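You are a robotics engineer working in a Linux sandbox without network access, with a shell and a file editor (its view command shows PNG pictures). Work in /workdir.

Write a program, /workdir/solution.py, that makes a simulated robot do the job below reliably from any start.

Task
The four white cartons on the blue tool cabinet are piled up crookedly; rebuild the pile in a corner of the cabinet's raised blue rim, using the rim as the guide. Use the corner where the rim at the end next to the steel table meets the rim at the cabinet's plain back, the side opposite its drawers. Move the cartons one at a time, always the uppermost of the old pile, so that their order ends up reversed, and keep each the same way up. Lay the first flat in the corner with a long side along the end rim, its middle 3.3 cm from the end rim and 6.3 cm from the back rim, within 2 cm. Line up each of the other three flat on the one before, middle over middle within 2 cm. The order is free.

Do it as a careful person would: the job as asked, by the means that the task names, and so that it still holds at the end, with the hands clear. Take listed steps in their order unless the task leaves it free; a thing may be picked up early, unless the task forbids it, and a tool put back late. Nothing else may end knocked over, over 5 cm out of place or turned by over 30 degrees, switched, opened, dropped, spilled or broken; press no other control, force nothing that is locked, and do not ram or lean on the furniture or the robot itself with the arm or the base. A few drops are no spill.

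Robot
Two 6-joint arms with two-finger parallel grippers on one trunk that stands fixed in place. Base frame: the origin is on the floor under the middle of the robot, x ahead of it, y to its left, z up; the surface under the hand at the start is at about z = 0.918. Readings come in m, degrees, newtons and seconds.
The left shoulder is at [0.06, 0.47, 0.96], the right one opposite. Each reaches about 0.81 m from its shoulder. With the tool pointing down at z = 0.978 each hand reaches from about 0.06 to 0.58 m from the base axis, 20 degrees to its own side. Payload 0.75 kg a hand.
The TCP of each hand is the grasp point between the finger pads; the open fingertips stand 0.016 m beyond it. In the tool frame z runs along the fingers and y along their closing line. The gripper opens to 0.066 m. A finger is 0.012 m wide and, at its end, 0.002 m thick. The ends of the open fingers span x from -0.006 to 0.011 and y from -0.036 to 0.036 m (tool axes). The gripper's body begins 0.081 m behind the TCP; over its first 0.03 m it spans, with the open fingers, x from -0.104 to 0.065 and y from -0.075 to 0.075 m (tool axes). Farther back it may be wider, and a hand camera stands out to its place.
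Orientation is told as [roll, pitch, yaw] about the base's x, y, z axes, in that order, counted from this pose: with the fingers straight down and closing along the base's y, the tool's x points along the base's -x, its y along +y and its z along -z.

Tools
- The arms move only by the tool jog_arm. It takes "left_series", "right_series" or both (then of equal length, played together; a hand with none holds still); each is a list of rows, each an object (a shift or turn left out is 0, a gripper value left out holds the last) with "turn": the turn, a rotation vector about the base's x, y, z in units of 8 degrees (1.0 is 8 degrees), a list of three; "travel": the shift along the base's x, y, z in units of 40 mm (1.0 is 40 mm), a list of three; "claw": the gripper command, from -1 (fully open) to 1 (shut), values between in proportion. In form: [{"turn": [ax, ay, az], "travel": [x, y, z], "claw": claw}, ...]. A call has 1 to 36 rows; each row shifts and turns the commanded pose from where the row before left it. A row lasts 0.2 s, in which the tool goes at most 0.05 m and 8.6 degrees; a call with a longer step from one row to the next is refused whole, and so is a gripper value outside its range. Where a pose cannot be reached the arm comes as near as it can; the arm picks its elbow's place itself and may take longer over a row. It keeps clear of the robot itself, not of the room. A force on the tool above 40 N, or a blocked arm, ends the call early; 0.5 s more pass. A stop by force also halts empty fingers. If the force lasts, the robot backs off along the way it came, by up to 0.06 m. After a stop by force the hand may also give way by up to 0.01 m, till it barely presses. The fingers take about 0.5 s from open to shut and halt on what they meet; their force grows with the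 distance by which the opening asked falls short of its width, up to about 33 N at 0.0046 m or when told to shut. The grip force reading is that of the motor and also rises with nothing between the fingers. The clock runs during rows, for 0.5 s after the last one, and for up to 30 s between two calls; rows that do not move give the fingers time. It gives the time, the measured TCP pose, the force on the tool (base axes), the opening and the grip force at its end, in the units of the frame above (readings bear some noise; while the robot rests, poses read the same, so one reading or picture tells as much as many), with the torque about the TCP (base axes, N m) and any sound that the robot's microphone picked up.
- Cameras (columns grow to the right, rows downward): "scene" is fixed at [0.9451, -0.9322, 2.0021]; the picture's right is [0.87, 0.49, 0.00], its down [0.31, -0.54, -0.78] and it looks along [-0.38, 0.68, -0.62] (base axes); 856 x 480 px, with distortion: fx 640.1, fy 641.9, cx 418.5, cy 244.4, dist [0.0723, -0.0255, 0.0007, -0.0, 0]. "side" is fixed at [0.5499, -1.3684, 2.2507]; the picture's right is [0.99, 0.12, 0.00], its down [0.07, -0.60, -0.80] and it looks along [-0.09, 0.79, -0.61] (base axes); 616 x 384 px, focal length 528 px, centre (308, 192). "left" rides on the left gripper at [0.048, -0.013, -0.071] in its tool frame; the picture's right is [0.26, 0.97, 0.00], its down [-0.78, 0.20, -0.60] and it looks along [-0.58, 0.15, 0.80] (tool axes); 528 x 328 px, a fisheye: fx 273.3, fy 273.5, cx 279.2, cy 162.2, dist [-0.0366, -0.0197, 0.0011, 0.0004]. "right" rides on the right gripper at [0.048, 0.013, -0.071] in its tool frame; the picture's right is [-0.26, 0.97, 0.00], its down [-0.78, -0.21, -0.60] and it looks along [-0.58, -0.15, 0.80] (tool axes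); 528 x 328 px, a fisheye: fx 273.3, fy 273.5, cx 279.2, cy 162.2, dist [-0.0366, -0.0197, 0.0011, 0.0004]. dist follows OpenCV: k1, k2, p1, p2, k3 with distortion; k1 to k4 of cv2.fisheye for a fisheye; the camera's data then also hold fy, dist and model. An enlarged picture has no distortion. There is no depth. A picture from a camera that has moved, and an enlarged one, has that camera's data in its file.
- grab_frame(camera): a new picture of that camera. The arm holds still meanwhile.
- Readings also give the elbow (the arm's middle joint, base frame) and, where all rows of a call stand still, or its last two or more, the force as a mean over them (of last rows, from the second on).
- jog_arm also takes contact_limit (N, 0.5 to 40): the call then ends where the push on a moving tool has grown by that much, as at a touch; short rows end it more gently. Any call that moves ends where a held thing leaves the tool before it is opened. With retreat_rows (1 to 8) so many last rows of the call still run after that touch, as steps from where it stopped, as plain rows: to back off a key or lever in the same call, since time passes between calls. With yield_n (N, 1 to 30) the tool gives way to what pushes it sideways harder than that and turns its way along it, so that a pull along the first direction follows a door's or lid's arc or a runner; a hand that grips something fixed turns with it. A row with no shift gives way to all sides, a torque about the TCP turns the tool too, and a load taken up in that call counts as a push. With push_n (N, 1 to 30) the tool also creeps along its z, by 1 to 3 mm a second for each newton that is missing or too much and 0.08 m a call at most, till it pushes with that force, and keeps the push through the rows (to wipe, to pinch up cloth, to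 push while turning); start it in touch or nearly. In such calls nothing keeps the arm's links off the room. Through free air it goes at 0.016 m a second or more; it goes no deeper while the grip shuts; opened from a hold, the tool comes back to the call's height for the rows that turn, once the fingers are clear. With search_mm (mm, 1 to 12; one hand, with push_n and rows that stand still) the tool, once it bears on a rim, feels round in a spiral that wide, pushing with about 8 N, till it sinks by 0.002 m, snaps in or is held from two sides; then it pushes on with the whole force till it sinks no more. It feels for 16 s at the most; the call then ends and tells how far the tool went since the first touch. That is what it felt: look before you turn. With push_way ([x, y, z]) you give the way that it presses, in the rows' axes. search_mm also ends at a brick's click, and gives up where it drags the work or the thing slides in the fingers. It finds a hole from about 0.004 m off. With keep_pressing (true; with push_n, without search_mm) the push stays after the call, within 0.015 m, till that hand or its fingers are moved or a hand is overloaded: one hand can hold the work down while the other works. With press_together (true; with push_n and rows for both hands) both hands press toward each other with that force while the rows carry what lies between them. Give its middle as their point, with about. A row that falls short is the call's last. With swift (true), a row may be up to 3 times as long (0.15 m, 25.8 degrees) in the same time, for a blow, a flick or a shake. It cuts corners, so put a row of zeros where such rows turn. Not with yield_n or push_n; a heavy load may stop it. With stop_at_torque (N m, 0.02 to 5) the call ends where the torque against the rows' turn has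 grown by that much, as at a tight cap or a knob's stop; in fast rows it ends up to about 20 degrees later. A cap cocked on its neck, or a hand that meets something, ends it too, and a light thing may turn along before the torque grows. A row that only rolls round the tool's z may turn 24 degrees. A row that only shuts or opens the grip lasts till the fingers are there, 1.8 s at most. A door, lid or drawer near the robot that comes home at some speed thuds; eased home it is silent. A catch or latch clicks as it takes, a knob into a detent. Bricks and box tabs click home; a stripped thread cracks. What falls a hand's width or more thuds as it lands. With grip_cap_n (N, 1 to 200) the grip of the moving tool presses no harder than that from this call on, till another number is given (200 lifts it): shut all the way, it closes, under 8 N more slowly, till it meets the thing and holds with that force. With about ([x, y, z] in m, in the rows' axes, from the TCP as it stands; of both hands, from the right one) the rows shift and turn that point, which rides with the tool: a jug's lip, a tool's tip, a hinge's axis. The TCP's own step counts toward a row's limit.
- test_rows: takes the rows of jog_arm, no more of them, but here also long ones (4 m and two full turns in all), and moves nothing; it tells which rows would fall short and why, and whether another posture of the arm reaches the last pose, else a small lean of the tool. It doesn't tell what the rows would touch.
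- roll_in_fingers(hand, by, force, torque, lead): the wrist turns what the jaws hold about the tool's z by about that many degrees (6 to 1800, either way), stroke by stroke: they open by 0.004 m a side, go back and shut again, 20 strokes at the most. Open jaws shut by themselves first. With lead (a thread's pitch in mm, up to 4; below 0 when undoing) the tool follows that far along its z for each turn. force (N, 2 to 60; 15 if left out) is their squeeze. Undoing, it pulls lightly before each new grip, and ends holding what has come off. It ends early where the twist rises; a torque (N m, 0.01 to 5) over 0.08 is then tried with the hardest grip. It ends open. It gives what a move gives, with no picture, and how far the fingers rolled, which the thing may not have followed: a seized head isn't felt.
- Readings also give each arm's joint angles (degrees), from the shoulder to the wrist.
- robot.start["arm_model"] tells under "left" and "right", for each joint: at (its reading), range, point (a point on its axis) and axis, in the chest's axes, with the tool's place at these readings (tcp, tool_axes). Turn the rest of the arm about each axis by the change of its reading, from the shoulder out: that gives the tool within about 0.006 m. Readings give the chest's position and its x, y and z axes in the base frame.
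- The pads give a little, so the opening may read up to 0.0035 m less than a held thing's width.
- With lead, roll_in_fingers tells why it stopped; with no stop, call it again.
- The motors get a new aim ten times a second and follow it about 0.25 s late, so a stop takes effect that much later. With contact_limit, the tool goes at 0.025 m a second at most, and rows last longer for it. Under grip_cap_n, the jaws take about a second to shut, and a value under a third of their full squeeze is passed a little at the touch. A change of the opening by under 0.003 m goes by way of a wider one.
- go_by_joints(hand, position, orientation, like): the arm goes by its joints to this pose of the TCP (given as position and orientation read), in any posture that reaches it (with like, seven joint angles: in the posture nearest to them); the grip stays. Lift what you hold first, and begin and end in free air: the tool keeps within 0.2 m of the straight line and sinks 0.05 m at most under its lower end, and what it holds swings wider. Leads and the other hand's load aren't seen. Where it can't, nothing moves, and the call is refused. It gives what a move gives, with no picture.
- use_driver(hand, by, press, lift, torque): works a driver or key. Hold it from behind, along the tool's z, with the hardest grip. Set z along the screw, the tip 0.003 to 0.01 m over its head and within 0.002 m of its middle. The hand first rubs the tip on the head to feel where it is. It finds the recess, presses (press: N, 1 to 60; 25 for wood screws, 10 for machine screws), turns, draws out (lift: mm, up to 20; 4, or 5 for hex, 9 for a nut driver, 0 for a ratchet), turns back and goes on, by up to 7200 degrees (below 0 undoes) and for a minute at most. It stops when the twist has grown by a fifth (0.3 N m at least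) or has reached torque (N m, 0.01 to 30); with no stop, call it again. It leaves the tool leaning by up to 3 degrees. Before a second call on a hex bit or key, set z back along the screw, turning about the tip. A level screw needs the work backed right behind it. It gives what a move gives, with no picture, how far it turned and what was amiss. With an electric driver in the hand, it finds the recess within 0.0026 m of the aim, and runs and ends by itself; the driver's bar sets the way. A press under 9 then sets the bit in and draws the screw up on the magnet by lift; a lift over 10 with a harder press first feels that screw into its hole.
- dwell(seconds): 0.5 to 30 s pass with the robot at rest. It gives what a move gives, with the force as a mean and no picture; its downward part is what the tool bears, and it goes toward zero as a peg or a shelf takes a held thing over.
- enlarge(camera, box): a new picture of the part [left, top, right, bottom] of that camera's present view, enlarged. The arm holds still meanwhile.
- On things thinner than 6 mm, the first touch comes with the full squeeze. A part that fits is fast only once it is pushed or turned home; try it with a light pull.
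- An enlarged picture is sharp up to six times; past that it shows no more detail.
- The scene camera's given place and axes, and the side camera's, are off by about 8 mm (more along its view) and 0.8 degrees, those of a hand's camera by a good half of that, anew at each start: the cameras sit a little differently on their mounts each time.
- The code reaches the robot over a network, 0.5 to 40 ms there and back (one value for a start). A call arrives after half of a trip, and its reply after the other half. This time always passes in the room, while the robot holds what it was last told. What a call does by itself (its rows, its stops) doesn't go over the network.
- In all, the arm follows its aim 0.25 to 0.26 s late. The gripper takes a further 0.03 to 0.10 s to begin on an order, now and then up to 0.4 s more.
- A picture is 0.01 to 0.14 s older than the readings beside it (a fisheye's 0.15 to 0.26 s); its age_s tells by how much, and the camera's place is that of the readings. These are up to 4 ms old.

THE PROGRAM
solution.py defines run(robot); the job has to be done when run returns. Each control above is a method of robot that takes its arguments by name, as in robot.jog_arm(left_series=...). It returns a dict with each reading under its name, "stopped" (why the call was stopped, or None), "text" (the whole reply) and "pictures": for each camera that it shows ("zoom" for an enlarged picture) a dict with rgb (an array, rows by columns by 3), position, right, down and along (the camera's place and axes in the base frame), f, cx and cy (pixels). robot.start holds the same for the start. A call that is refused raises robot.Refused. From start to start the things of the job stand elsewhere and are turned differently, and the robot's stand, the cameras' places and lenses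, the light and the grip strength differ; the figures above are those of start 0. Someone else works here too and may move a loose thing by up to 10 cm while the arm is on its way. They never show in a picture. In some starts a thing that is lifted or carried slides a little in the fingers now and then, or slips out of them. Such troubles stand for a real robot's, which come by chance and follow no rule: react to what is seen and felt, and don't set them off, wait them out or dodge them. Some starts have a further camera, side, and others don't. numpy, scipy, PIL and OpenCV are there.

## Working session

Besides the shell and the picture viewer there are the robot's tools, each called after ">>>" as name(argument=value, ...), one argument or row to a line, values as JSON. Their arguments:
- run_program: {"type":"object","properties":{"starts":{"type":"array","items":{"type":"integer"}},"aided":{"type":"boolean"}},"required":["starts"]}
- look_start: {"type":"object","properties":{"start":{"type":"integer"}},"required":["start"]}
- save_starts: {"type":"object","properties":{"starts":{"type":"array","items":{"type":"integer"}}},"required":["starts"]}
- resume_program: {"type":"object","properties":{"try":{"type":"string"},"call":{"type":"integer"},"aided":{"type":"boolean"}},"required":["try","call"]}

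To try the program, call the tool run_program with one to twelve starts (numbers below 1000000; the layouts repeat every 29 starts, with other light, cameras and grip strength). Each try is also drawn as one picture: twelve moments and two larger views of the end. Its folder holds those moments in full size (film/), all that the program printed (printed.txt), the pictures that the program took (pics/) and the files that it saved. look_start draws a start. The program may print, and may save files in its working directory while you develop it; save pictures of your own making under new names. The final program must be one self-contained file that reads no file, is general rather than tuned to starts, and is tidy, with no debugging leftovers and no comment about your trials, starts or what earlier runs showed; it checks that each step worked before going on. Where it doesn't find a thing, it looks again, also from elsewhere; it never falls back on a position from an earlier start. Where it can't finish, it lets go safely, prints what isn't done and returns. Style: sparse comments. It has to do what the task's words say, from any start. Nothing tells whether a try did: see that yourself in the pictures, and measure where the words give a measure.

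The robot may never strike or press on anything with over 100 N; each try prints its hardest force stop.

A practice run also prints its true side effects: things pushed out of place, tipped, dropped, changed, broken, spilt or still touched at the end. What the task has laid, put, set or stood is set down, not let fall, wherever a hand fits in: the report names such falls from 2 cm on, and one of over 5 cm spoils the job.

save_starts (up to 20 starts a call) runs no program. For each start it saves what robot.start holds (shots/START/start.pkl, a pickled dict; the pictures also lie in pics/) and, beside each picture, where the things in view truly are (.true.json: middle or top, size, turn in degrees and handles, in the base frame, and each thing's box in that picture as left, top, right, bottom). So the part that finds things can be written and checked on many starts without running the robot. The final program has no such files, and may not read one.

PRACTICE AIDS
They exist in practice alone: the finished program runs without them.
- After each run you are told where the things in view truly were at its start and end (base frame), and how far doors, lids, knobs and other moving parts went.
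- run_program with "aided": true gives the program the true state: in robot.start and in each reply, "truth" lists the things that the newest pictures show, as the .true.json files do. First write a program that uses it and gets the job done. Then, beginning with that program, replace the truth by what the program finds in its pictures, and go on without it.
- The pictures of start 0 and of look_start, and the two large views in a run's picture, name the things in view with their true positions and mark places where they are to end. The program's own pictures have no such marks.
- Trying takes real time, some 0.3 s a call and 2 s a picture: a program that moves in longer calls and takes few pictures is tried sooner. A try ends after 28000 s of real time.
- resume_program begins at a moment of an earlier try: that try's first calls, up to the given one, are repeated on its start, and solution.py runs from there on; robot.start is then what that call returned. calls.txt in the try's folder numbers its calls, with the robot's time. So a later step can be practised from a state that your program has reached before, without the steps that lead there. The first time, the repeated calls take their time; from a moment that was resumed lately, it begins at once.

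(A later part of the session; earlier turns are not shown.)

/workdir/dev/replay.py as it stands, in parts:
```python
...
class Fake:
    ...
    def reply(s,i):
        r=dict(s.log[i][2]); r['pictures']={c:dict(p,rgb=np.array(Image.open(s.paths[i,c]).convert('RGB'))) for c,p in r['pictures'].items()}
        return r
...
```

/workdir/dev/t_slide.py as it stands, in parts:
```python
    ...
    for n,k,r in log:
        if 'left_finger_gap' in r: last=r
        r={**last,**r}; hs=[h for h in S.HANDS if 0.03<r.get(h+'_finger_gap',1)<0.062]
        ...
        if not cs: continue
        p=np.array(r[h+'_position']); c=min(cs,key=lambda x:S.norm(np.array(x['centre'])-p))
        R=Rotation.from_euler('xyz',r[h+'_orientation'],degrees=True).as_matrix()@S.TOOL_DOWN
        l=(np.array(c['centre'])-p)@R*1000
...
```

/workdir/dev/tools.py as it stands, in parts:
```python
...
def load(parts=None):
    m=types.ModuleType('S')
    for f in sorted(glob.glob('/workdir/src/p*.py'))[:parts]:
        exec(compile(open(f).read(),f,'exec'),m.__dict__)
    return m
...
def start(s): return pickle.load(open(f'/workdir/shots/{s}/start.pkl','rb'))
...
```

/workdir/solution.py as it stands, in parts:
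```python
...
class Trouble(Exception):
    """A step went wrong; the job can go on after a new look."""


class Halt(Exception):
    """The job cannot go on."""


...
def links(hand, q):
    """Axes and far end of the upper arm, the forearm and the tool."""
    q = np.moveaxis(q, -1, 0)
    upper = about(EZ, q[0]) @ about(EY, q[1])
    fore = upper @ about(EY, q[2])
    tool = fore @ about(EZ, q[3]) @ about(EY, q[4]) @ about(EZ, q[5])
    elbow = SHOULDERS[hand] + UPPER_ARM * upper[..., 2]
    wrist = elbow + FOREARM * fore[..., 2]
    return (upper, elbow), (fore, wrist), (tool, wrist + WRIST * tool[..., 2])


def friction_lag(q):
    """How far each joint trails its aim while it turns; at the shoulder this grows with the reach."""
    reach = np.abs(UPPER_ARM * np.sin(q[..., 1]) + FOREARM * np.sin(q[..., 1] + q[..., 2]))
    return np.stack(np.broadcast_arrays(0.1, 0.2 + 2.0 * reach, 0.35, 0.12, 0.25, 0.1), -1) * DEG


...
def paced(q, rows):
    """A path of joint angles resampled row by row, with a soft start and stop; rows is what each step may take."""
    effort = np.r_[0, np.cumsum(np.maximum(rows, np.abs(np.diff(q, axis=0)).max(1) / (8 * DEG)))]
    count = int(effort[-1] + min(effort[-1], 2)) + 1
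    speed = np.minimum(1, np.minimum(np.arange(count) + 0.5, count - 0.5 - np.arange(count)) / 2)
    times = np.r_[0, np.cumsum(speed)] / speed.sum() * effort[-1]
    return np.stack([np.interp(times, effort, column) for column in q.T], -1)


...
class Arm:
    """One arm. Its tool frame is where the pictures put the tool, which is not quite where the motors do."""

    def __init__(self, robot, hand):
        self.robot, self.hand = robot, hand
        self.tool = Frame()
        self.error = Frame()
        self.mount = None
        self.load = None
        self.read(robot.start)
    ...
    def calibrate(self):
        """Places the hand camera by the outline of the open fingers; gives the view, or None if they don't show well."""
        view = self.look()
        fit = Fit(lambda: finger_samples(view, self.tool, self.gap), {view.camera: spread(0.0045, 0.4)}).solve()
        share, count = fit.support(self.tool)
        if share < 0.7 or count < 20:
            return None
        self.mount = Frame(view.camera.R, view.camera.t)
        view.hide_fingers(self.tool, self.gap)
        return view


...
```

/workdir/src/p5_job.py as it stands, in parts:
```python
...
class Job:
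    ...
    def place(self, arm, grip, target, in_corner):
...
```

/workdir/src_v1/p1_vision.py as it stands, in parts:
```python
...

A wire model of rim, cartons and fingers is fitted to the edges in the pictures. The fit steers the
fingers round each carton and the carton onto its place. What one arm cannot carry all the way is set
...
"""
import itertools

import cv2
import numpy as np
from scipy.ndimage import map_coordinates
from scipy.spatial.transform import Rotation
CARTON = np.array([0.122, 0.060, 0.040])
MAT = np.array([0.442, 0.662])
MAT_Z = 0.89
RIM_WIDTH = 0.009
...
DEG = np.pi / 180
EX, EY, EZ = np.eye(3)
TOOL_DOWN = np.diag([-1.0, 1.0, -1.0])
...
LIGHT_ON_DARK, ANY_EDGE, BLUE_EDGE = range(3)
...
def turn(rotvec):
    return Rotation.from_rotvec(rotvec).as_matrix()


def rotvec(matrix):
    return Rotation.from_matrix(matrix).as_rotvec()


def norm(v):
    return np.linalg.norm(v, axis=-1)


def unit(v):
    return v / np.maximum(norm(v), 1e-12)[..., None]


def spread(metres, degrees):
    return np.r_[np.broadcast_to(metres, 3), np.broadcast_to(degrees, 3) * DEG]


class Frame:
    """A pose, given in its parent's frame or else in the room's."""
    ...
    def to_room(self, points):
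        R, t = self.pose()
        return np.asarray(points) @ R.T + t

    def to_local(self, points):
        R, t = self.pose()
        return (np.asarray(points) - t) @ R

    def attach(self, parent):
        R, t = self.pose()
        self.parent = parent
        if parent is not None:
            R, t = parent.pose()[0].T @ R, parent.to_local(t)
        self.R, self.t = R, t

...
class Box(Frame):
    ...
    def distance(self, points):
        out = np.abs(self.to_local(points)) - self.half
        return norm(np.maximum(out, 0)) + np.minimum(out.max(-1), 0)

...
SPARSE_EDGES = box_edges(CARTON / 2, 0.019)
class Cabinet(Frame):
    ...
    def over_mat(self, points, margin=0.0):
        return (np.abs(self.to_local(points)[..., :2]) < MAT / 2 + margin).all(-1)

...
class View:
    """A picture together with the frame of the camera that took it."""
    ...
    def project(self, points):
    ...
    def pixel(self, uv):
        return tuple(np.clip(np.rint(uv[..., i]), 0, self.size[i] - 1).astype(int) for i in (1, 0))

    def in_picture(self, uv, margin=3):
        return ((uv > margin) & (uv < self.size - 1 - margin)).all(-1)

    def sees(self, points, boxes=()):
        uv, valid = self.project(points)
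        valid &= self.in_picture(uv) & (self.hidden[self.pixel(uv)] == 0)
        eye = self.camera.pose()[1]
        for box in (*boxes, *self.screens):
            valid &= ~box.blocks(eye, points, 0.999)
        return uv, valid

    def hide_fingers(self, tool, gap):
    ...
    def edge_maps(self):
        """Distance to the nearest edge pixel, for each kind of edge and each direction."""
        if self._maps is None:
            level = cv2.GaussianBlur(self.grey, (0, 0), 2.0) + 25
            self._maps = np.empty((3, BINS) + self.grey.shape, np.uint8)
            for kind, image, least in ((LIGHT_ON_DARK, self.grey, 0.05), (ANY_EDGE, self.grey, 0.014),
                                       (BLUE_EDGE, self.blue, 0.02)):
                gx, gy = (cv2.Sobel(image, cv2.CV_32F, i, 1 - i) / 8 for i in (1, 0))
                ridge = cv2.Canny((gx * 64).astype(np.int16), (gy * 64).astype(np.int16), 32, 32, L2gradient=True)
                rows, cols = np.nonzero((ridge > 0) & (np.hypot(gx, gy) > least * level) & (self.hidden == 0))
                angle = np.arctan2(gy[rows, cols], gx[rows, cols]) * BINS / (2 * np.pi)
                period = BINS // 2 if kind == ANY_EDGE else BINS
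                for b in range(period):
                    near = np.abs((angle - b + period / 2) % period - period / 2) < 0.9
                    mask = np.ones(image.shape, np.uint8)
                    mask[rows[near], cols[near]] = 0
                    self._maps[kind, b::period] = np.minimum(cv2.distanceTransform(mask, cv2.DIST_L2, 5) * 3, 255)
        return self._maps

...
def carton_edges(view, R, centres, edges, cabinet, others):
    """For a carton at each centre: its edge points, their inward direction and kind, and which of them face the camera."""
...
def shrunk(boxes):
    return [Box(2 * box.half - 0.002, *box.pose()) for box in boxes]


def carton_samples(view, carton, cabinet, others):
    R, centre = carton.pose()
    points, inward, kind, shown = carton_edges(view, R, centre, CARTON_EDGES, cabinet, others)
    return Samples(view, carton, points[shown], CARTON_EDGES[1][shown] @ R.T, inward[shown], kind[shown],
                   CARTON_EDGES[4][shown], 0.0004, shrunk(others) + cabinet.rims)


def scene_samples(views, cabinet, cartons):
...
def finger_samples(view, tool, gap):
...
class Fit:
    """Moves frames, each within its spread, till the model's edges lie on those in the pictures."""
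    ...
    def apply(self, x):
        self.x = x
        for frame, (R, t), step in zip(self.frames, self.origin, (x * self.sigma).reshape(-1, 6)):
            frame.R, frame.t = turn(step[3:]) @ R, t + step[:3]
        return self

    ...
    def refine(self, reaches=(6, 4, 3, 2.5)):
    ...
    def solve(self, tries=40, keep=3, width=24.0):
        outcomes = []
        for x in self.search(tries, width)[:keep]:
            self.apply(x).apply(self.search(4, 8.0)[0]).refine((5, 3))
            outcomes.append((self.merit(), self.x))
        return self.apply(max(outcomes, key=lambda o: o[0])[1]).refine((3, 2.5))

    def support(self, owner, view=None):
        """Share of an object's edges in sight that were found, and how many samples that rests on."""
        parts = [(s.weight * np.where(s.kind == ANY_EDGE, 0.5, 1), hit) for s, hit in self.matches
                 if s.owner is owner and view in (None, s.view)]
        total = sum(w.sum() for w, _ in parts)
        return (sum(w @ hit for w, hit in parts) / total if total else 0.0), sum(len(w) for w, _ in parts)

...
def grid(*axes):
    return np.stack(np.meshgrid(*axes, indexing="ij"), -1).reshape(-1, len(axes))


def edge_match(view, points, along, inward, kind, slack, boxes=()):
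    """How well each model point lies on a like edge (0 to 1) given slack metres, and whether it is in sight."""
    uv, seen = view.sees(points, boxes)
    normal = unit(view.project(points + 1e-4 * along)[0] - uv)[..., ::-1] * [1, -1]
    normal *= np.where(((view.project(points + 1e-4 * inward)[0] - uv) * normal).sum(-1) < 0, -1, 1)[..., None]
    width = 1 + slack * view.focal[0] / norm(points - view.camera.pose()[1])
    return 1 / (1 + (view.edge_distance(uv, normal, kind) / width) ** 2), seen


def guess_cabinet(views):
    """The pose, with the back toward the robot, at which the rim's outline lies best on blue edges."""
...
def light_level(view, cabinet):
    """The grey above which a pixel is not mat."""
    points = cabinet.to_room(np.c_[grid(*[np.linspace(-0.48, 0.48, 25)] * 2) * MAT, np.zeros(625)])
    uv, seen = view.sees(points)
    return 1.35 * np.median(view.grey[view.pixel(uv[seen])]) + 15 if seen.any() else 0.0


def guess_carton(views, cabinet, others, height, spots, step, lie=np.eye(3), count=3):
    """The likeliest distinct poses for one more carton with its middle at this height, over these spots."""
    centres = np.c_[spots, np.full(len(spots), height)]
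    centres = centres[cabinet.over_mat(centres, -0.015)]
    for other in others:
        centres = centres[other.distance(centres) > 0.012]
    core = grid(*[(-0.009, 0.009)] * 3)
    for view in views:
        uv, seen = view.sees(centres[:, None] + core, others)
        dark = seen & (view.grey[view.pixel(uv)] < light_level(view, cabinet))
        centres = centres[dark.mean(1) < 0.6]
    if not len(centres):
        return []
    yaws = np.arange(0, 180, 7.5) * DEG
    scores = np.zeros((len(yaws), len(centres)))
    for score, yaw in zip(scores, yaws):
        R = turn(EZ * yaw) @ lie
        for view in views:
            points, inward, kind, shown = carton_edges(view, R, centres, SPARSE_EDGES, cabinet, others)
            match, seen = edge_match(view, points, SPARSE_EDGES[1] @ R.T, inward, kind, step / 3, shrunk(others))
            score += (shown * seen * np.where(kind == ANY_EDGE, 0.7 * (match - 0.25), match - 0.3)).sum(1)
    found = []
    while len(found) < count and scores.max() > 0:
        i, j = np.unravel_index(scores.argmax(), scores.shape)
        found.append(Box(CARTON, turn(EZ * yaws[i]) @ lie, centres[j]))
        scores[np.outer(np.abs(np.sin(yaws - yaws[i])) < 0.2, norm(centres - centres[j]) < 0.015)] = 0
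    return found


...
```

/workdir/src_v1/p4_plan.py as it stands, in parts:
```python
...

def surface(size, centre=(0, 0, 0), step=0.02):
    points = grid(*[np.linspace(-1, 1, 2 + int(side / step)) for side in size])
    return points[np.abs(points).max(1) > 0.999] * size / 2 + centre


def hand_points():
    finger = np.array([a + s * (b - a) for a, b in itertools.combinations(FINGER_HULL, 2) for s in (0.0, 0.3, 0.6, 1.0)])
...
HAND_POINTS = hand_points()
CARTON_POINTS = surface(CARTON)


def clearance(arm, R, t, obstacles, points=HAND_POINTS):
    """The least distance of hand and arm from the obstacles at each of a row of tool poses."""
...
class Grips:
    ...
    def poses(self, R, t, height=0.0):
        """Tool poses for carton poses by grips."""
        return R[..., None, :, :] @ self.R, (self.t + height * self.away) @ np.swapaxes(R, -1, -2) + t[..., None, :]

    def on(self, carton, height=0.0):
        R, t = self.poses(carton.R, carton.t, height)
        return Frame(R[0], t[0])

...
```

```bash
cd /workdir && python3 - <<'E'
p='src/p1_vision.py'; s=open(p).read()
s=s.replace("np.minimum(cv2.distanceTransform(mask, cv2.DIST_L2, 5) * 3, 255)","3 * np.minimum(cv2.distanceTransform(mask, cv2.DIST_L2, 5), 85)")
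s=s.replace("import itertools\n","import itertools\nfrom collections import Counter\n")
s=s.replace("import map_coordinates","import gaussian_filter, grey_closing, map_coordinates")
a=s.index('def guess_carton(')
s=s[:a]+'''UPRIGHT, ON_SIDE, ON_END = np.eye(3), turn(EX * np.pi / 2), turn(EY * np.pi / 2)
FLAT_LIES = (UPRIGHT, ON_SIDE, ON_END)
LEANING_LIES = [turn(axis * angle * DEG) @ lie
                for axis, lie in ((EX, UPRIGHT), (EY, UPRIGHT), (EY, ON_SIDE)) for angle in (22, 45, 68)]


def up_axis(R):
    """The carton's own axis that points most nearly up."""
    i = np.abs(R[2]).argmax()
    return np.eye(3)[i] * np.sign(R[2, i])


def tilt_of(R):
    return np.arccos(min(1.0, np.abs(R[2]).max()))


def levelled(R):
    return turn(unit(np.cross(R @ up_axis(R), EZ)) * tilt_of(R)) @ R


def half_height(R):
    return np.abs(R[2]) @ CARTON / 2


def freedom(carton, metres, degrees):
    """The spread of a carton at rest: one that lies flat can only slide and swivel."""
    if tilt_of(carton.R) < 0.1 * DEG:
        return spread((metres, metres, 0), (0, 0, degrees))
    return spread(metres, degrees)


def guess_carton(views, cabinet, others, lie, floor, spots, step, count):
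    """The likeliest distinct poses for one more carton that lies like this at the height of floor, over these spots."""
    centres = np.c_[spots, np.full(len(spots), floor + half_height(lie))]
    centres = centres[cabinet.over_mat(centres, 0.01)]
    for other in others:
        centres = centres[other.distance(centres) > 0.012]
    core = grid(*[(-0.009, 0.009)] * 3)
    in_sight = np.zeros(len(centres), bool)
    light = np.ones(len(centres), bool)
    for view in views:
        uv, seen = view.sees(centres[:, None] + core, others)
        in_sight |= seen.any(1)
        light &= (seen & (view.grey[view.pixel(uv)] < light_level(view, cabinet))).mean(1) < 0.6
    centres = centres[in_sight & light]
    if not len(centres):
        return []
    yaws = np.arange(0, 180, 7.5) * DEG if tilt_of(lie) < DEG else np.arange(0, 360, 12) * DEG
    scores = np.zeros((len(yaws), len(centres)))
    for score, yaw in zip(scores, yaws):
        R = turn(EZ * yaw) @ lie
        for view in views:
            points, inward, kind, shown = carton_edges(view, R, centres, SPARSE_EDGES, cabinet, others)
            match, seen = edge_match(view, points, SPARSE_EDGES[1] @ R.T, inward, kind, step / 3, shrunk(others))
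            score += (shown * seen * np.where(kind == ANY_EDGE, 0.7 * (match - 0.25), match - 0.3)).sum(1)
    found = []
    while len(found) < count and scores.max() > 0:
        i, j = np.unravel_index(scores.argmax(), scores.shape)
        found.append(Box(CARTON, turn(EZ * yaws[i]) @ lie, centres[j]))
        scores[np.outer(np.abs(np.sin(yaws - yaws[i])) < 0.2, norm(centres - centres[j]) < 0.015)] = 0
    return found


def fit_carton(views, cabinet, others, guesses, free=False):
    """Each guess refined, as (merit, support, carton), best first."""
    outcomes = []
    for guess in guesses:
        carton = Box(CARTON, guess.R, guess.t)
        fit = Fit(lambda: [s for s in (carton_samples(v, carton, cabinet, others) for v in views) if len(s.uv)],
                  {carton: spread(0.005, 8) if free else freedom(carton, 0.006, 6)})
        fit.apply(fit.search(8, 12.0)[0]).refine((5, 3, 2.5))
        outcomes.append((fit.merit(), fit.support(carton)[0], carton))
    return sorted(outcomes, key=lambda o: -o[0])


def around(centre, radius, step):
    offsets = grid(*[np.arange(-radius, radius + step / 2, step)] * 2)
    return centre[:2] + offsets[norm(offsets) <= radius + step / 2]


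def find_cartons(views, cabinet, others, lie, floor, spots, step, count=3):
    return fit_carton(views, cabinet, others, guess_carton(views, cabinet, others, lie, floor, spots, step, count))


def find_under(views, cabinet, others, top):
    """The pile from this carton down."""
    pile = [top]
    while pile[-1].t[2] > MAT_Z + CARTON[2]:
        guess = Box(CARTON, pile[-1].R, pile[-1].t - EZ * CARTON[2])
        found = find_cartons(views, cabinet, others + pile, UPRIGHT, guess.t[2] - CARTON[2] / 2,
                             around(guess.t, 0.024, 0.004), 0.004, 5)
        pile.append(max([(0.0, 0.0, guess), *found], key=lambda f: f[0] - (norm(f[2].t[:2] - top.t[:2]) / 0.02) ** 2)[2])
    return pile


def labels(views, carton, others):
    """The print on each long side in sight, as a unit vector; read backward, it is the print upside down."""
    x, z = np.meshgrid(np.linspace(-0.042, 0.042, 57), np.linspace(-0.014, 0.014, 29))
    for view, side in itertools.product(views, (-1, 1)):
        points = carton.to_room(np.stack([side * x, np.full_like(x, side * CARTON[1] / 2), z], -1))
        uv, seen = view.sees(points, shrunk(others))
        if side * unit(carton.to_local(view.camera.pose()[1]))[1] > 0.25 and seen.mean() > 0.9:
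            grey = map_coordinates(view.grey, [uv[..., 1], uv[..., 0]], order=1, mode="nearest")
            ink = gaussian_filter(grey_closing(grey, (13, 3)) - grey, (1.5, 2.5)).ravel()
            yield unit(ink - ink.mean())
'''
open(p,'w').write(s)
E
cat > src/p2_arm.py <<'E'


SHOULDERS = {"left": np.array([0.06, 0.47, 0.96]), "right": np.array([0.06, -0.47, 0.96])}
UPPER_ARM, FOREARM, WRIST = 0.3059, 0.3, 0.2
# Joint order: base turn, upper arm from upright, elbow bend, wrist roll, wrist bend, tool roll.
PLAN_LIMITS = np.array([[-150, -60, 20, -150, 12, -160], [150, 76, 150, 150, 121, 160]]) * DEG
AIM_LIMITS = np.array([[-172, -88, 12, -172, -100, -172], [172, 80, 162, 172, 124, 172]]) * DEG
# How far the joints may be from their readings, followed by the spread of the shoulder's place.
OFFSET_SPREAD = np.r_[np.array([0.9, 0.15, 0.15, 2.3, 1.1, 2.0]) * DEG, spread((0.01, 0.01, 0.003), 0.4)]
OPEN_GAP = 0.066
PAD = np.array([0.0035, 0.0, 0.016])
# Sizes and middles of the finger rail, the hand camera, the housing opposite it and the wrist.
HAND_PARTS = (((0.07, 0.152, 0.045), (0, 0, -0.0925)), ((0.036, 0.056, 0.034), (0.048, 0, -0.083)),
              ((0.09, 0.056, 0.055), (-0.075, 0, -0.1025)), ((0.074, 0.074, 0.115), (0, 0, -0.1675)))


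class Trouble(Exception):
    """A step went wrong; the job can go on after a new look."""


class Halt(Exception):
    """The job cannot go on."""


def about(axis, angles):
    angles = np.asarray(angles, float)
    return turn(np.outer(angles.ravel(), axis)).reshape(angles.shape + (3, 3))


def limited(vector, length):
    return unit(vector) * min(norm(vector), length)


def joint_angles(hand, R, t):
    wrist = t - WRIST * R[..., 2] - SHOULDERS[hand]
    bend = np.arccos(np.clip((norm(wrist) ** 2 - UPPER_ARM ** 2 - FOREARM ** 2) / (2 * UPPER_ARM * FOREARM), -1, 1))
    base = np.arctan2(wrist[..., 1], wrist[..., 0])
    lift = (np.arctan2(norm(wrist[..., :2]), wrist[..., 2])
            - np.arctan2(FOREARM * np.sin(bend), UPPER_ARM + FOREARM * np.cos(bend)))
    M = np.swapaxes(about(EZ, base) @ about(EY, lift + bend), -1, -2) @ R
    return np.stack([base, lift, bend, np.arctan2(M[..., 1, 2], M[..., 0, 2]), np.arccos(np.clip(M[..., 2, 2], -1, 1)),
                     np.arctan2(M[..., 2, 1], -M[..., 2, 0])], -1)


def links(hand, q):
    """Axes and far end of the upper arm, the forearm and the tool."""
    q = np.moveaxis(q, -1, 0)
    upper = about(EZ, q[0]) @ about(EY, q[1])
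    fore = upper @ about(EY, q[2])
    tool = fore @ about(EZ, q[3]) @ about(EY, q[4]) @ about(EZ, q[5])
    elbow = SHOULDERS[hand] + UPPER_ARM * upper[..., 2]
    wrist = elbow + FOREARM * fore[..., 2]
    return (upper, elbow), (fore, wrist), (tool, wrist + WRIST * tool[..., 2])


def joint_room(q):
    return np.minimum(q - PLAN_LIMITS[0], PLAN_LIMITS[1] - q).min(-1)


def friction_lag(q):
    """How far each joint trails its aim while it turns; at the shoulder this grows with the reach."""
    reach = np.abs(UPPER_ARM * np.sin(q[..., 1]) + FOREARM * np.sin(q[..., 1] + q[..., 2]))
    return np.stack(np.broadcast_arrays(0.1, 0.2 + 2.1 * reach, 0.3, 0.12, 0.2, 0.1), -1) * DEG


def paced(q, rows):
    """A path of joint angles resampled row by row, with a soft start and stop; rows is what each step may take."""
    effort = np.r_[0, np.cumsum(np.maximum(rows, np.abs(np.diff(q, axis=0)).max(1) / (8 * DEG)))]
    count = int(effort[-1] + min(effort[-1], 2)) + 1
    speed = np.minimum(1, np.minimum(np.arange(count) + 0.5, count - 0.5 - np.arange(count)) / 2)
    times = np.r_[0, np.cumsum(speed)] / speed.sum() * effort[-1]
    return np.stack([np.interp(times, effort, column) for column in q.T], -1)


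def with_lead(q):
    """Aims that run ahead of each joint by what friction holds it back, and ease off at the end."""
    aims, sense = [], np.zeros(6)
    for i, lag in enumerate(friction_lag(q)):
        ahead = q[i:] - q[i]
        clear = np.abs(ahead) > 0.2 * lag
        sense = np.where(clear.any(0), np.sign(ahead[clear.argmax(0), range(6)]), sense)
        aims.append(q[i] + sense * lag)
    return np.array([*aims, aims[-1], q[-1]])


def camera_frame(picture):
    axes = np.array([picture["right"], picture["down"], picture["along"]]).T
    return Frame(turn(rotvec(axes)), picture["position"])


class Arm:
    """One arm. Its tool frame is where the pictures put the tool, which is not quite where the motors do."""

    def __init__(self, robot, hand):
        self.robot, self.hand = robot, hand
        self.tool = Frame()
        self.sightings = {}
        self.offsets = np.zeros(6)
        self.rest = Frame()
        self.mount = None
        self.load = None
        self.read(robot.start)
        self.aim = self.reading

    def read(self, reply):
        R = Rotation.from_euler("xyz", reply[self.hand + "_orientation"], degrees=True).as_matrix() @ TOOL_DOWN
        self.reading = Frame(R, reply[self.hand + "_position"])
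        self.q = joint_angles(self.hand, self.reading.R, self.reading.t)
        self.gap = reply[self.hand + "_finger_gap"]
        self.tool.R, self.tool.t = self.pose_at(self.q)

    def pose_at(self, q):
        R, t = links(self.hand, q + self.offsets)[2]
        return self.rest.R @ R, t + self.rest.t

    def joints_for(self, R, t):
        return joint_angles(self.hand, self.rest.R.T @ R, t - self.rest.t) - self.offsets

    def accept_tool(self):
        """Explains the tool poses seen so far by offsets of the joints, and keeps what is left of the latest."""
        R, t = links(self.hand, self.q + 1e-5 * np.eye(6))[2]
        slopes = np.c_[t - self.reading.t, rotvec(R @ self.reading.R.T)].T / 1e-5
        seen = np.r_[self.tool.t - self.reading.t, rotvec(self.tool.R @ self.reading.R.T)]
        self.sightings[tuple(np.rint(self.q / 0.4))] = np.c_[slopes, np.eye(6), seen] / spread(0.002, 0.35)[:, None]
        rows = np.concatenate([*self.sightings.values(), np.c_[np.diag(1 / OFFSET_SPREAD), np.zeros(12)]])
        self.offsets = np.linalg.lstsq(rows[:, :-1], rows[:, -1], rcond=None)[0][:6]
        R, t = links(self.hand, self.q + self.offsets)[2]
        self.rest = Frame(self.tool.R @ R.T, self.tool.t - t)

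    def boxes(self):
        R, t = self.tool.pose()
        fingers = [((0.03, 0.02, 0.097), (0, side * (self.gap / 2 + 0.01), -0.0325)) for side in (-1, 1)]
        parts = [Box(size, R, t + R @ centre) for size, centre in (*fingers, *HAND_PARTS)]
        return parts + [Box((0.08, 0.08, 0.36), axes, end - 0.15 * axes[:, 2]) for axes, end in links(self.hand, self.q)[:2]]

    def holds(self):
        return self.gap > CARTON[2] - 0.008

    def check(self, reply):
        self.read(reply)
        if reply["stopped"]:
            self.aim = self.reading
            raise Trouble(f"the {self.hand} arm was {reply['stopped']}")
        if self.load is not None and not self.holds():
            raise Trouble("a carton has left the fingers")

    def jog(self, rows):
        for first in range(0, len(rows), 36):
            self.check(self.robot.jog_arm(**{self.hand + "_series": rows[first:first + 36]}))

    def path(self, poses):
        """Close-set joint angles from here through the poses."""
        stops = [self.q] + [self.joints_for(pose.R, pose.t) for pose in poses]
        steps = (np.linspace(a, b, 3 + int(np.abs(b - a).max() / (1.5 * DEG)))[1:] for a, b in zip(stops, stops[1:]))
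        return np.concatenate([[self.q], *steps])

    def follow(self, poses, pace=0.035):
        """Goes through the poses at pace metres a row, keeping the present sag of the arm under its aim."""
        sag = Frame(turn(limited(rotvec(self.aim.R @ self.reading.R.T), 4 * DEG)), limited(self.aim.t - self.reading.t, 0.025))
        q = self.path(poses)
        q = with_lead(paced(q, norm(np.diff(self.pose_at(q)[1], axis=0)) / pace))
        rows = []
        for R, t in zip(*links(self.hand, np.clip(q, *AIM_LIMITS))[2]):
            aim = Frame(sag.R @ R, t + sag.t)
            shift, swing = (aim.t - self.aim.t) / 0.04, rotvec(aim.R @ self.aim.R.T) / (8 * DEG)
            parts = 1 + int(max(norm(shift) / 1.2, norm(swing) / 1.05))
            rows += [{"travel": (shift / parts).tolist(), "turn": (swing / parts).tolist()}] * parts
            self.aim = aim
        self.jog(rows)

    def shift(self, by, pace):
        self.follow([Frame(self.tool.R, self.tool.t + by)], pace)

    def settle(self, pose, tolerance, tries=3):
        for _ in range(tries):
            if norm(pose.t - self.tool.t) < tolerance and norm(rotvec(pose.R @ self.tool.R.T)) < 1.5 * DEG:
                break
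            self.follow([pose], 0.012)

    def centre_on(self, carton, axis, tolerance):
        """Brings the pads over the carton's middle plane, if it can by the base joint, which has the least friction."""
        across, shoulder = carton.R @ axis, SHOULDERS[self.hand]
        for _ in range(4):
            pad = self.tool.to_room(PAD)
            off, lever = (pad - carton.t) @ across, np.cross(EZ, pad - shoulder) @ across
            if abs(off) < tolerance:
                break
            if abs(lever) > 0.15:
                swing = turn(EZ * -off / lever)
                self.follow([Frame(swing @ self.tool.R, shoulder + swing @ (self.tool.t - shoulder))])
            else:
                self.shift(-off * across, 0.012)

    def set_claw(self, claw):
        self.jog([{"claw": claw}] * 4)

    def let_go(self):
        carton, self.load = self.load, None
        carton.attach(None)
        return carton

    def look(self):
        self.check(self.robot.dwell(seconds=0.5))
        picture = self.robot.grab_frame(camera=self.hand)["pictures"][self.hand]
        mount = self.mount
        if mount is None:
            mount = camera_frame(picture)
            mount.attach(self.reading)
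        view = View(picture, Frame(mount.R, mount.t, self.tool))
        if self.mount is not None:
            view.hide_fingers(self.tool, self.gap)
        return view

    def calibrate(self):
        """Places the hand camera by the outline of the open fingers; gives the view, or None if they don't show well."""
        view = self.look()
        fit = Fit(lambda: finger_samples(view, self.tool, self.gap), {view.camera: spread(0.0045, 0.4)}).solve()
        share, count = fit.support(self.tool)
        if share < 0.7 or count < 20:
            return None
        self.mount = Frame(view.camera.R, view.camera.t)
        view.hide_fingers(self.tool, self.gap)
        return view
E
cat > src/p3_scene.py <<'E'


CARTON_POINTS = surface(CARTON)


def rests_on(upper, lower):
    return upper.t[2] > lower.t[2] + 0.015 and lower.distance(np.r_[upper.t[:2], lower.t[2]]) < 0.01


class Scene:
    """Where the cabinet and the cartons are, kept up from the pictures."""

    def __init__(self, robot, arms):
        self.robot, self.arms = robot, arms
        self.names = [name for name in ("scene", "side") if name in robot.start["pictures"]]
        self.wide = {}
        self.cabinet = None
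        self.order = []
        self.lost = []
        self.label = None

    @property
    def cartons(self):
        return [carton for carton in self.order if carton not in self.lost]

    def others(self, carton):
        return [other for other in self.cartons if other is not carton]

    def cover(self, carton):
        return [other for other in self.others(carton) if other.parent is None and rests_on(other, carton)]

    def obstacles(self, but=None):
        """What the hands have to keep clear of; the space over the steel table counts as taken."""
        if not self.order:
            return [Box((1.0, 3.0, 2.14), t=(0.77, 0, 0))]
        body = Box((*(MAT + 2 * RIM_WIDTH), 1.0), t=(0, 0, -0.5), parent=self.cabinet)
        table = [Box((1.0, 1.0, 1.0), t=(0.5 - MAT[0] / 2, -0.5 - beyond - MAT[1] / 2, height - 0.5), parent=self.cabinet)
                 for beyond, height in ((0.08, 0.06), (0.2, 0.32))]
        return [body, *table, *self.cabinet.rims, *self.others(but)]

    def fixed_view(self, picture, camera):
        view = View(picture, camera)
        view.screens = [box for arm in self.arms for box in arm.boxes()]
        return view

    def close_ups(self, centre, radius=0.13):
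        views = []
        for name, wide in self.wide.items():
            uv, valid = wide.project(centre)
            if valid and wide.in_picture(uv):
                zoom = np.clip(wide.size[1] / 2 * norm(centre - wide.camera.t) / (radius * wide.focal[1]), 1, 6)
                size = np.ceil(wide.size / zoom)
                corner = np.clip(np.rint(uv - size / 2), 0, wide.size - size)
                box = [int(v) for v in (*corner, *(corner + size))]
                picture = self.robot.enlarge(camera=name, box=box)["pictures"]["zoom"]
                views.append(self.fixed_view(picture, Frame(parent=wide.camera)))
        return views

    def fit(self, views, spreads):
        shaky = {view.camera: spread(0.0015, 0.05) for view in views
                 if any(view.camera.parent is wide.camera for wide in self.wide.values())}
        return Fit(lambda: scene_samples(views, self.cabinet, self.cartons), {**shaky, **spreads})

    def survey(self, extra):
        """Finds the cabinet and the old pile, and ties the cameras to them."""
        self.order = []
        for name in self.names:
            picture = self.robot.grab_frame(camera=name)["pictures"][name]
            self.wide[name] = self.fixed_view(picture, camera_frame(picture))
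        wide = list(self.wide.values())
        self.cabinet = guess_cabinet(wide + extra)
        cameras = {**{view.camera: spread(0.008, 0.6) for view in wide}, **{view.camera: spread(0.01, 3.5) for view in extra}}
        fit = self.fit(wide + extra, {self.cabinet: spread((0.02, 0.02, 0), (0, 0, 2)), **cameras}).solve()
        if fit.support(self.cabinet)[0] < 0.5:
            return False
        self.order, close = self.find_pile(wide + extra, extra, 4, {camera: spread(0.004, 0.3) for camera in cameras})
        prints = [label for carton in self.order for label in labels(close, carton, self.others(carton))]
        if prints:
            self.label = unit(sum(prints) - sum(prints)[::-1])
        return bool(self.order)

    def find_pile(self, views, extra, count, cameras):
        """A pile of so many cartons not yet accounted for, uppermost first, and the views that show it best."""
        known = self.cartons
        tops = find_cartons(views, self.cabinet, known, UPRIGHT, MAT_Z + (count - 1) * CARTON[2],
                            around(self.cabinet.t, 0.4, 0.01), 0.01, 6)
        if not tops or tops[0][1] < 0.4:
            return [], []
        pile = [tops[0][2]]
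        close = self.close_ups(pile[0].t - EZ * (count - 1) * CARTON[2] / 2)

        def fit(metres, degrees):
            return Fit(lambda: scene_samples(views + close, self.cabinet, known + pile),
                       {**{view.camera: spread(0.0015, 0.05) for view in close}, **cameras,
                        **{carton: freedom(carton, metres, degrees) for carton in pile}})

        fit(0.004, 3).solve(12, 2, 12.0)
        pile = find_under(close + extra, self.cabinet, known, pile[0])
        final = fit(0.003, 2).refine()
        shares = [final.support(carton)[0] for carton in pile]
        return (pile, close) if shares[0] > 0.55 and np.mean(shares[1:]) > 0.45 else ([], [])

    def find_single(self, views, extra):
        """A carton not yet accounted for, lying any way on the mat or flat on another, and the views that show it best."""
        known = self.cartons
        places = [(lie, MAT_Z, around(self.cabinet.t, 0.4, 0.01)) for lie in (*FLAT_LIES, *LEANING_LIES)]
        places += [(lie, carton.t[2] + half_height(carton.R), around(carton.t, 0.06, 0.01))
                   for carton in known if not self.cover(carton) for lie in FLAT_LIES]
        found = sorted((outcome for place in places for outcome in find_cartons(views, self.cabinet, known, *place, 0.01, 2)),
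                       key=lambda outcome: -outcome[0])
        for _ in range(2):
            if not found:
                break
            centre = found[0][2].t
            guesses = [carton for _, _, carton in found if norm(carton.t - centre) < 0.07][:6]
            found = [outcome for outcome in found if norm(outcome[2].t - centre) >= 0.07]
            close = self.close_ups(centre) + extra
            flat = fit_carton(close, self.cabinet, known, [guess for guess in guesses if tilt_of(guess.R) < DEG])
            free = [(merit - 2 - 0.1 * abs(merit), share, carton)
                    for merit, share, carton in fit_carton(close, self.cabinet, known, guesses, free=True)]
            merit, share, carton = max(flat + free, key=lambda outcome: outcome[0])
            if share > 0.55 and merit > 4:
                return [carton], close
        return [], []

    def read_label(self, carton, views):
        """Turns the carton's frame over if its print shows that it lies the other way up."""
        if self.label is not None:
            scores = [label @ self.label for label in labels(views, carton, self.others(carton))]
            if max(scores, key=abs, default=0) < -0.25:
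                carton.R = carton.R @ turn(EX * np.pi)

    def confirm(self, carton, views):
        """Whether a carton at rest still shows where it was, as far as it is in sight."""
        fit = self.fit(views, {carton: freedom(carton, 0.006, 5)}).solve(20, 3, 20.0)
        shares = [share for share, count in (fit.support(carton, view) for view in views) if count >= 15]
        if max(shares, default=0) < 0.55:
            fit.apply(0 * fit.x)
        return max(shares, default=1) >= 0.55

    def search(self, extra):
        """Checks each carton from the top down and finds those that are not where they were."""
        views = self.close_ups(self.cabinet.t, 0.3) + extra
        for carton in sorted(self.cartons, key=lambda c: -c.t[2]):
            if not self.confirm(carton, views) and not self.cover(carton):
                self.lost.append(carton)
        while self.lost:
            piles = (self.find_pile(views, extra, count, {}) for count in range(len(self.lost), 1, -1))
            found, close = next((pile for pile in piles if pile[0]), None) or self.find_single(views, extra)
            if not found:
                return False
            owners = min(itertools.permutations(self.lost, len(found)),
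                         key=lambda lost: sum(norm(a.t - b.t) ** 2 for a, b in zip(lost, found)))
            for carton, pose in zip(owners, found):
                overturned = pose.R[:, 2] @ carton.R[:, 2] < 0
                carton.R, carton.t = pose.R @ turn(EX * np.pi * overturned), pose.t
                self.lost.remove(carton)
            for carton in owners:
                self.read_label(carton, close)
        return True

    def place_tool(self, arm, view):
        """Fixes a tool from afar, by the rim."""
        fit = self.fit([view], {arm.tool: spread((0.018, 0.018, 0.008), 3.5)}).solve(120, 4, 40.0)
        share, count = fit.support(self.cabinet)
        if share < 0.5 or count < 20:
            fit.apply(0 * fit.x)
            return False
        arm.accept_tool()
        return True

    def watch(self, arm, carton, rough=True, close_ups=False):
        """Fixes the tool and a carton at rest against each other with the hand camera."""
        views = [arm.look()] + (self.close_ups(carton.t) if close_ups else [])
        beside = {other: freedom(other, 0.001, 0.7) for other in self.others(carton) if close_ups}
        for metres, degrees, tries, width in ((0.003, 1.0, 12, 12.0), (0.007, 2.0, 40, 24.0), (0.012, 3.5, 100, 36.0))[rough:]:
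            fit = self.fit(views, {arm.tool: spread(metres, degrees), carton: freedom(carton, metres / 2, degrees), **beside})
            fit.solve(tries, 3, width)
            (share, count), (rim, rim_count) = (fit.support(thing, views[0]) for thing in (carton, self.cabinet))
            if share > 0.6 and count >= 12 and (rim > 0.4 or rim_count < 25):
                arm.accept_tool()
                if close_ups:
                    self.read_label(carton, views)
                return
            fit.apply(0 * fit.x)
        raise Trouble("a carton is not where it was")

    def watch_load(self, arm, close_ups=False):
        """Fixes the held carton in the tool, however it has slid, and the tool in the room."""
        views = [arm.look()] + (self.close_ups(arm.load.pose()[1] - EZ * 0.03) if close_ups else [])
        for metres, degrees, tries in ((0.005, 5, 40), (0.012, 15, 120)):
            fit = Fit(lambda: [carton_samples(views[0], arm.load, self.cabinet, self.others(arm.load))],
                      {arm.load: spread((metres, 0.001, metres), (2, degrees, 2))}).solve(tries)
            share, count = fit.support(arm.load)
            if share > 0.6 and count >= 10:
                break
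            fit.apply(0 * fit.x)
        else:
            raise Trouble("the carton is not seen between the fingers")
        self.fit(views, {arm.tool: spread(0.005, 1.5), arm.load: spread(0.001, 0.5)}).solve(20, 2, 20.0)
        arm.accept_tool()
E
python3 - <<'E'
p='/workdir/src/p1_vision.py'; s=open(p).read()
s=s.replace('''def edge_match(view''','''def surface(size, centre=(0, 0, 0), step=0.02):
    points = grid(*[np.linspace(-1, 1, 2 + int(side / step)) for side in size])
    return points[np.abs(points).max(1) > 0.999] * size / 2 + centre


def edge_match(view''')
open(p,'w').write(s)
p='/workdir/src/p3_scene.py'; s=open(p).read()
s=s.replace('''CARTON_POINTS = surface(CARTON)


''','')
open(p,'w').write(s)
E
```

```text
(no output)
```

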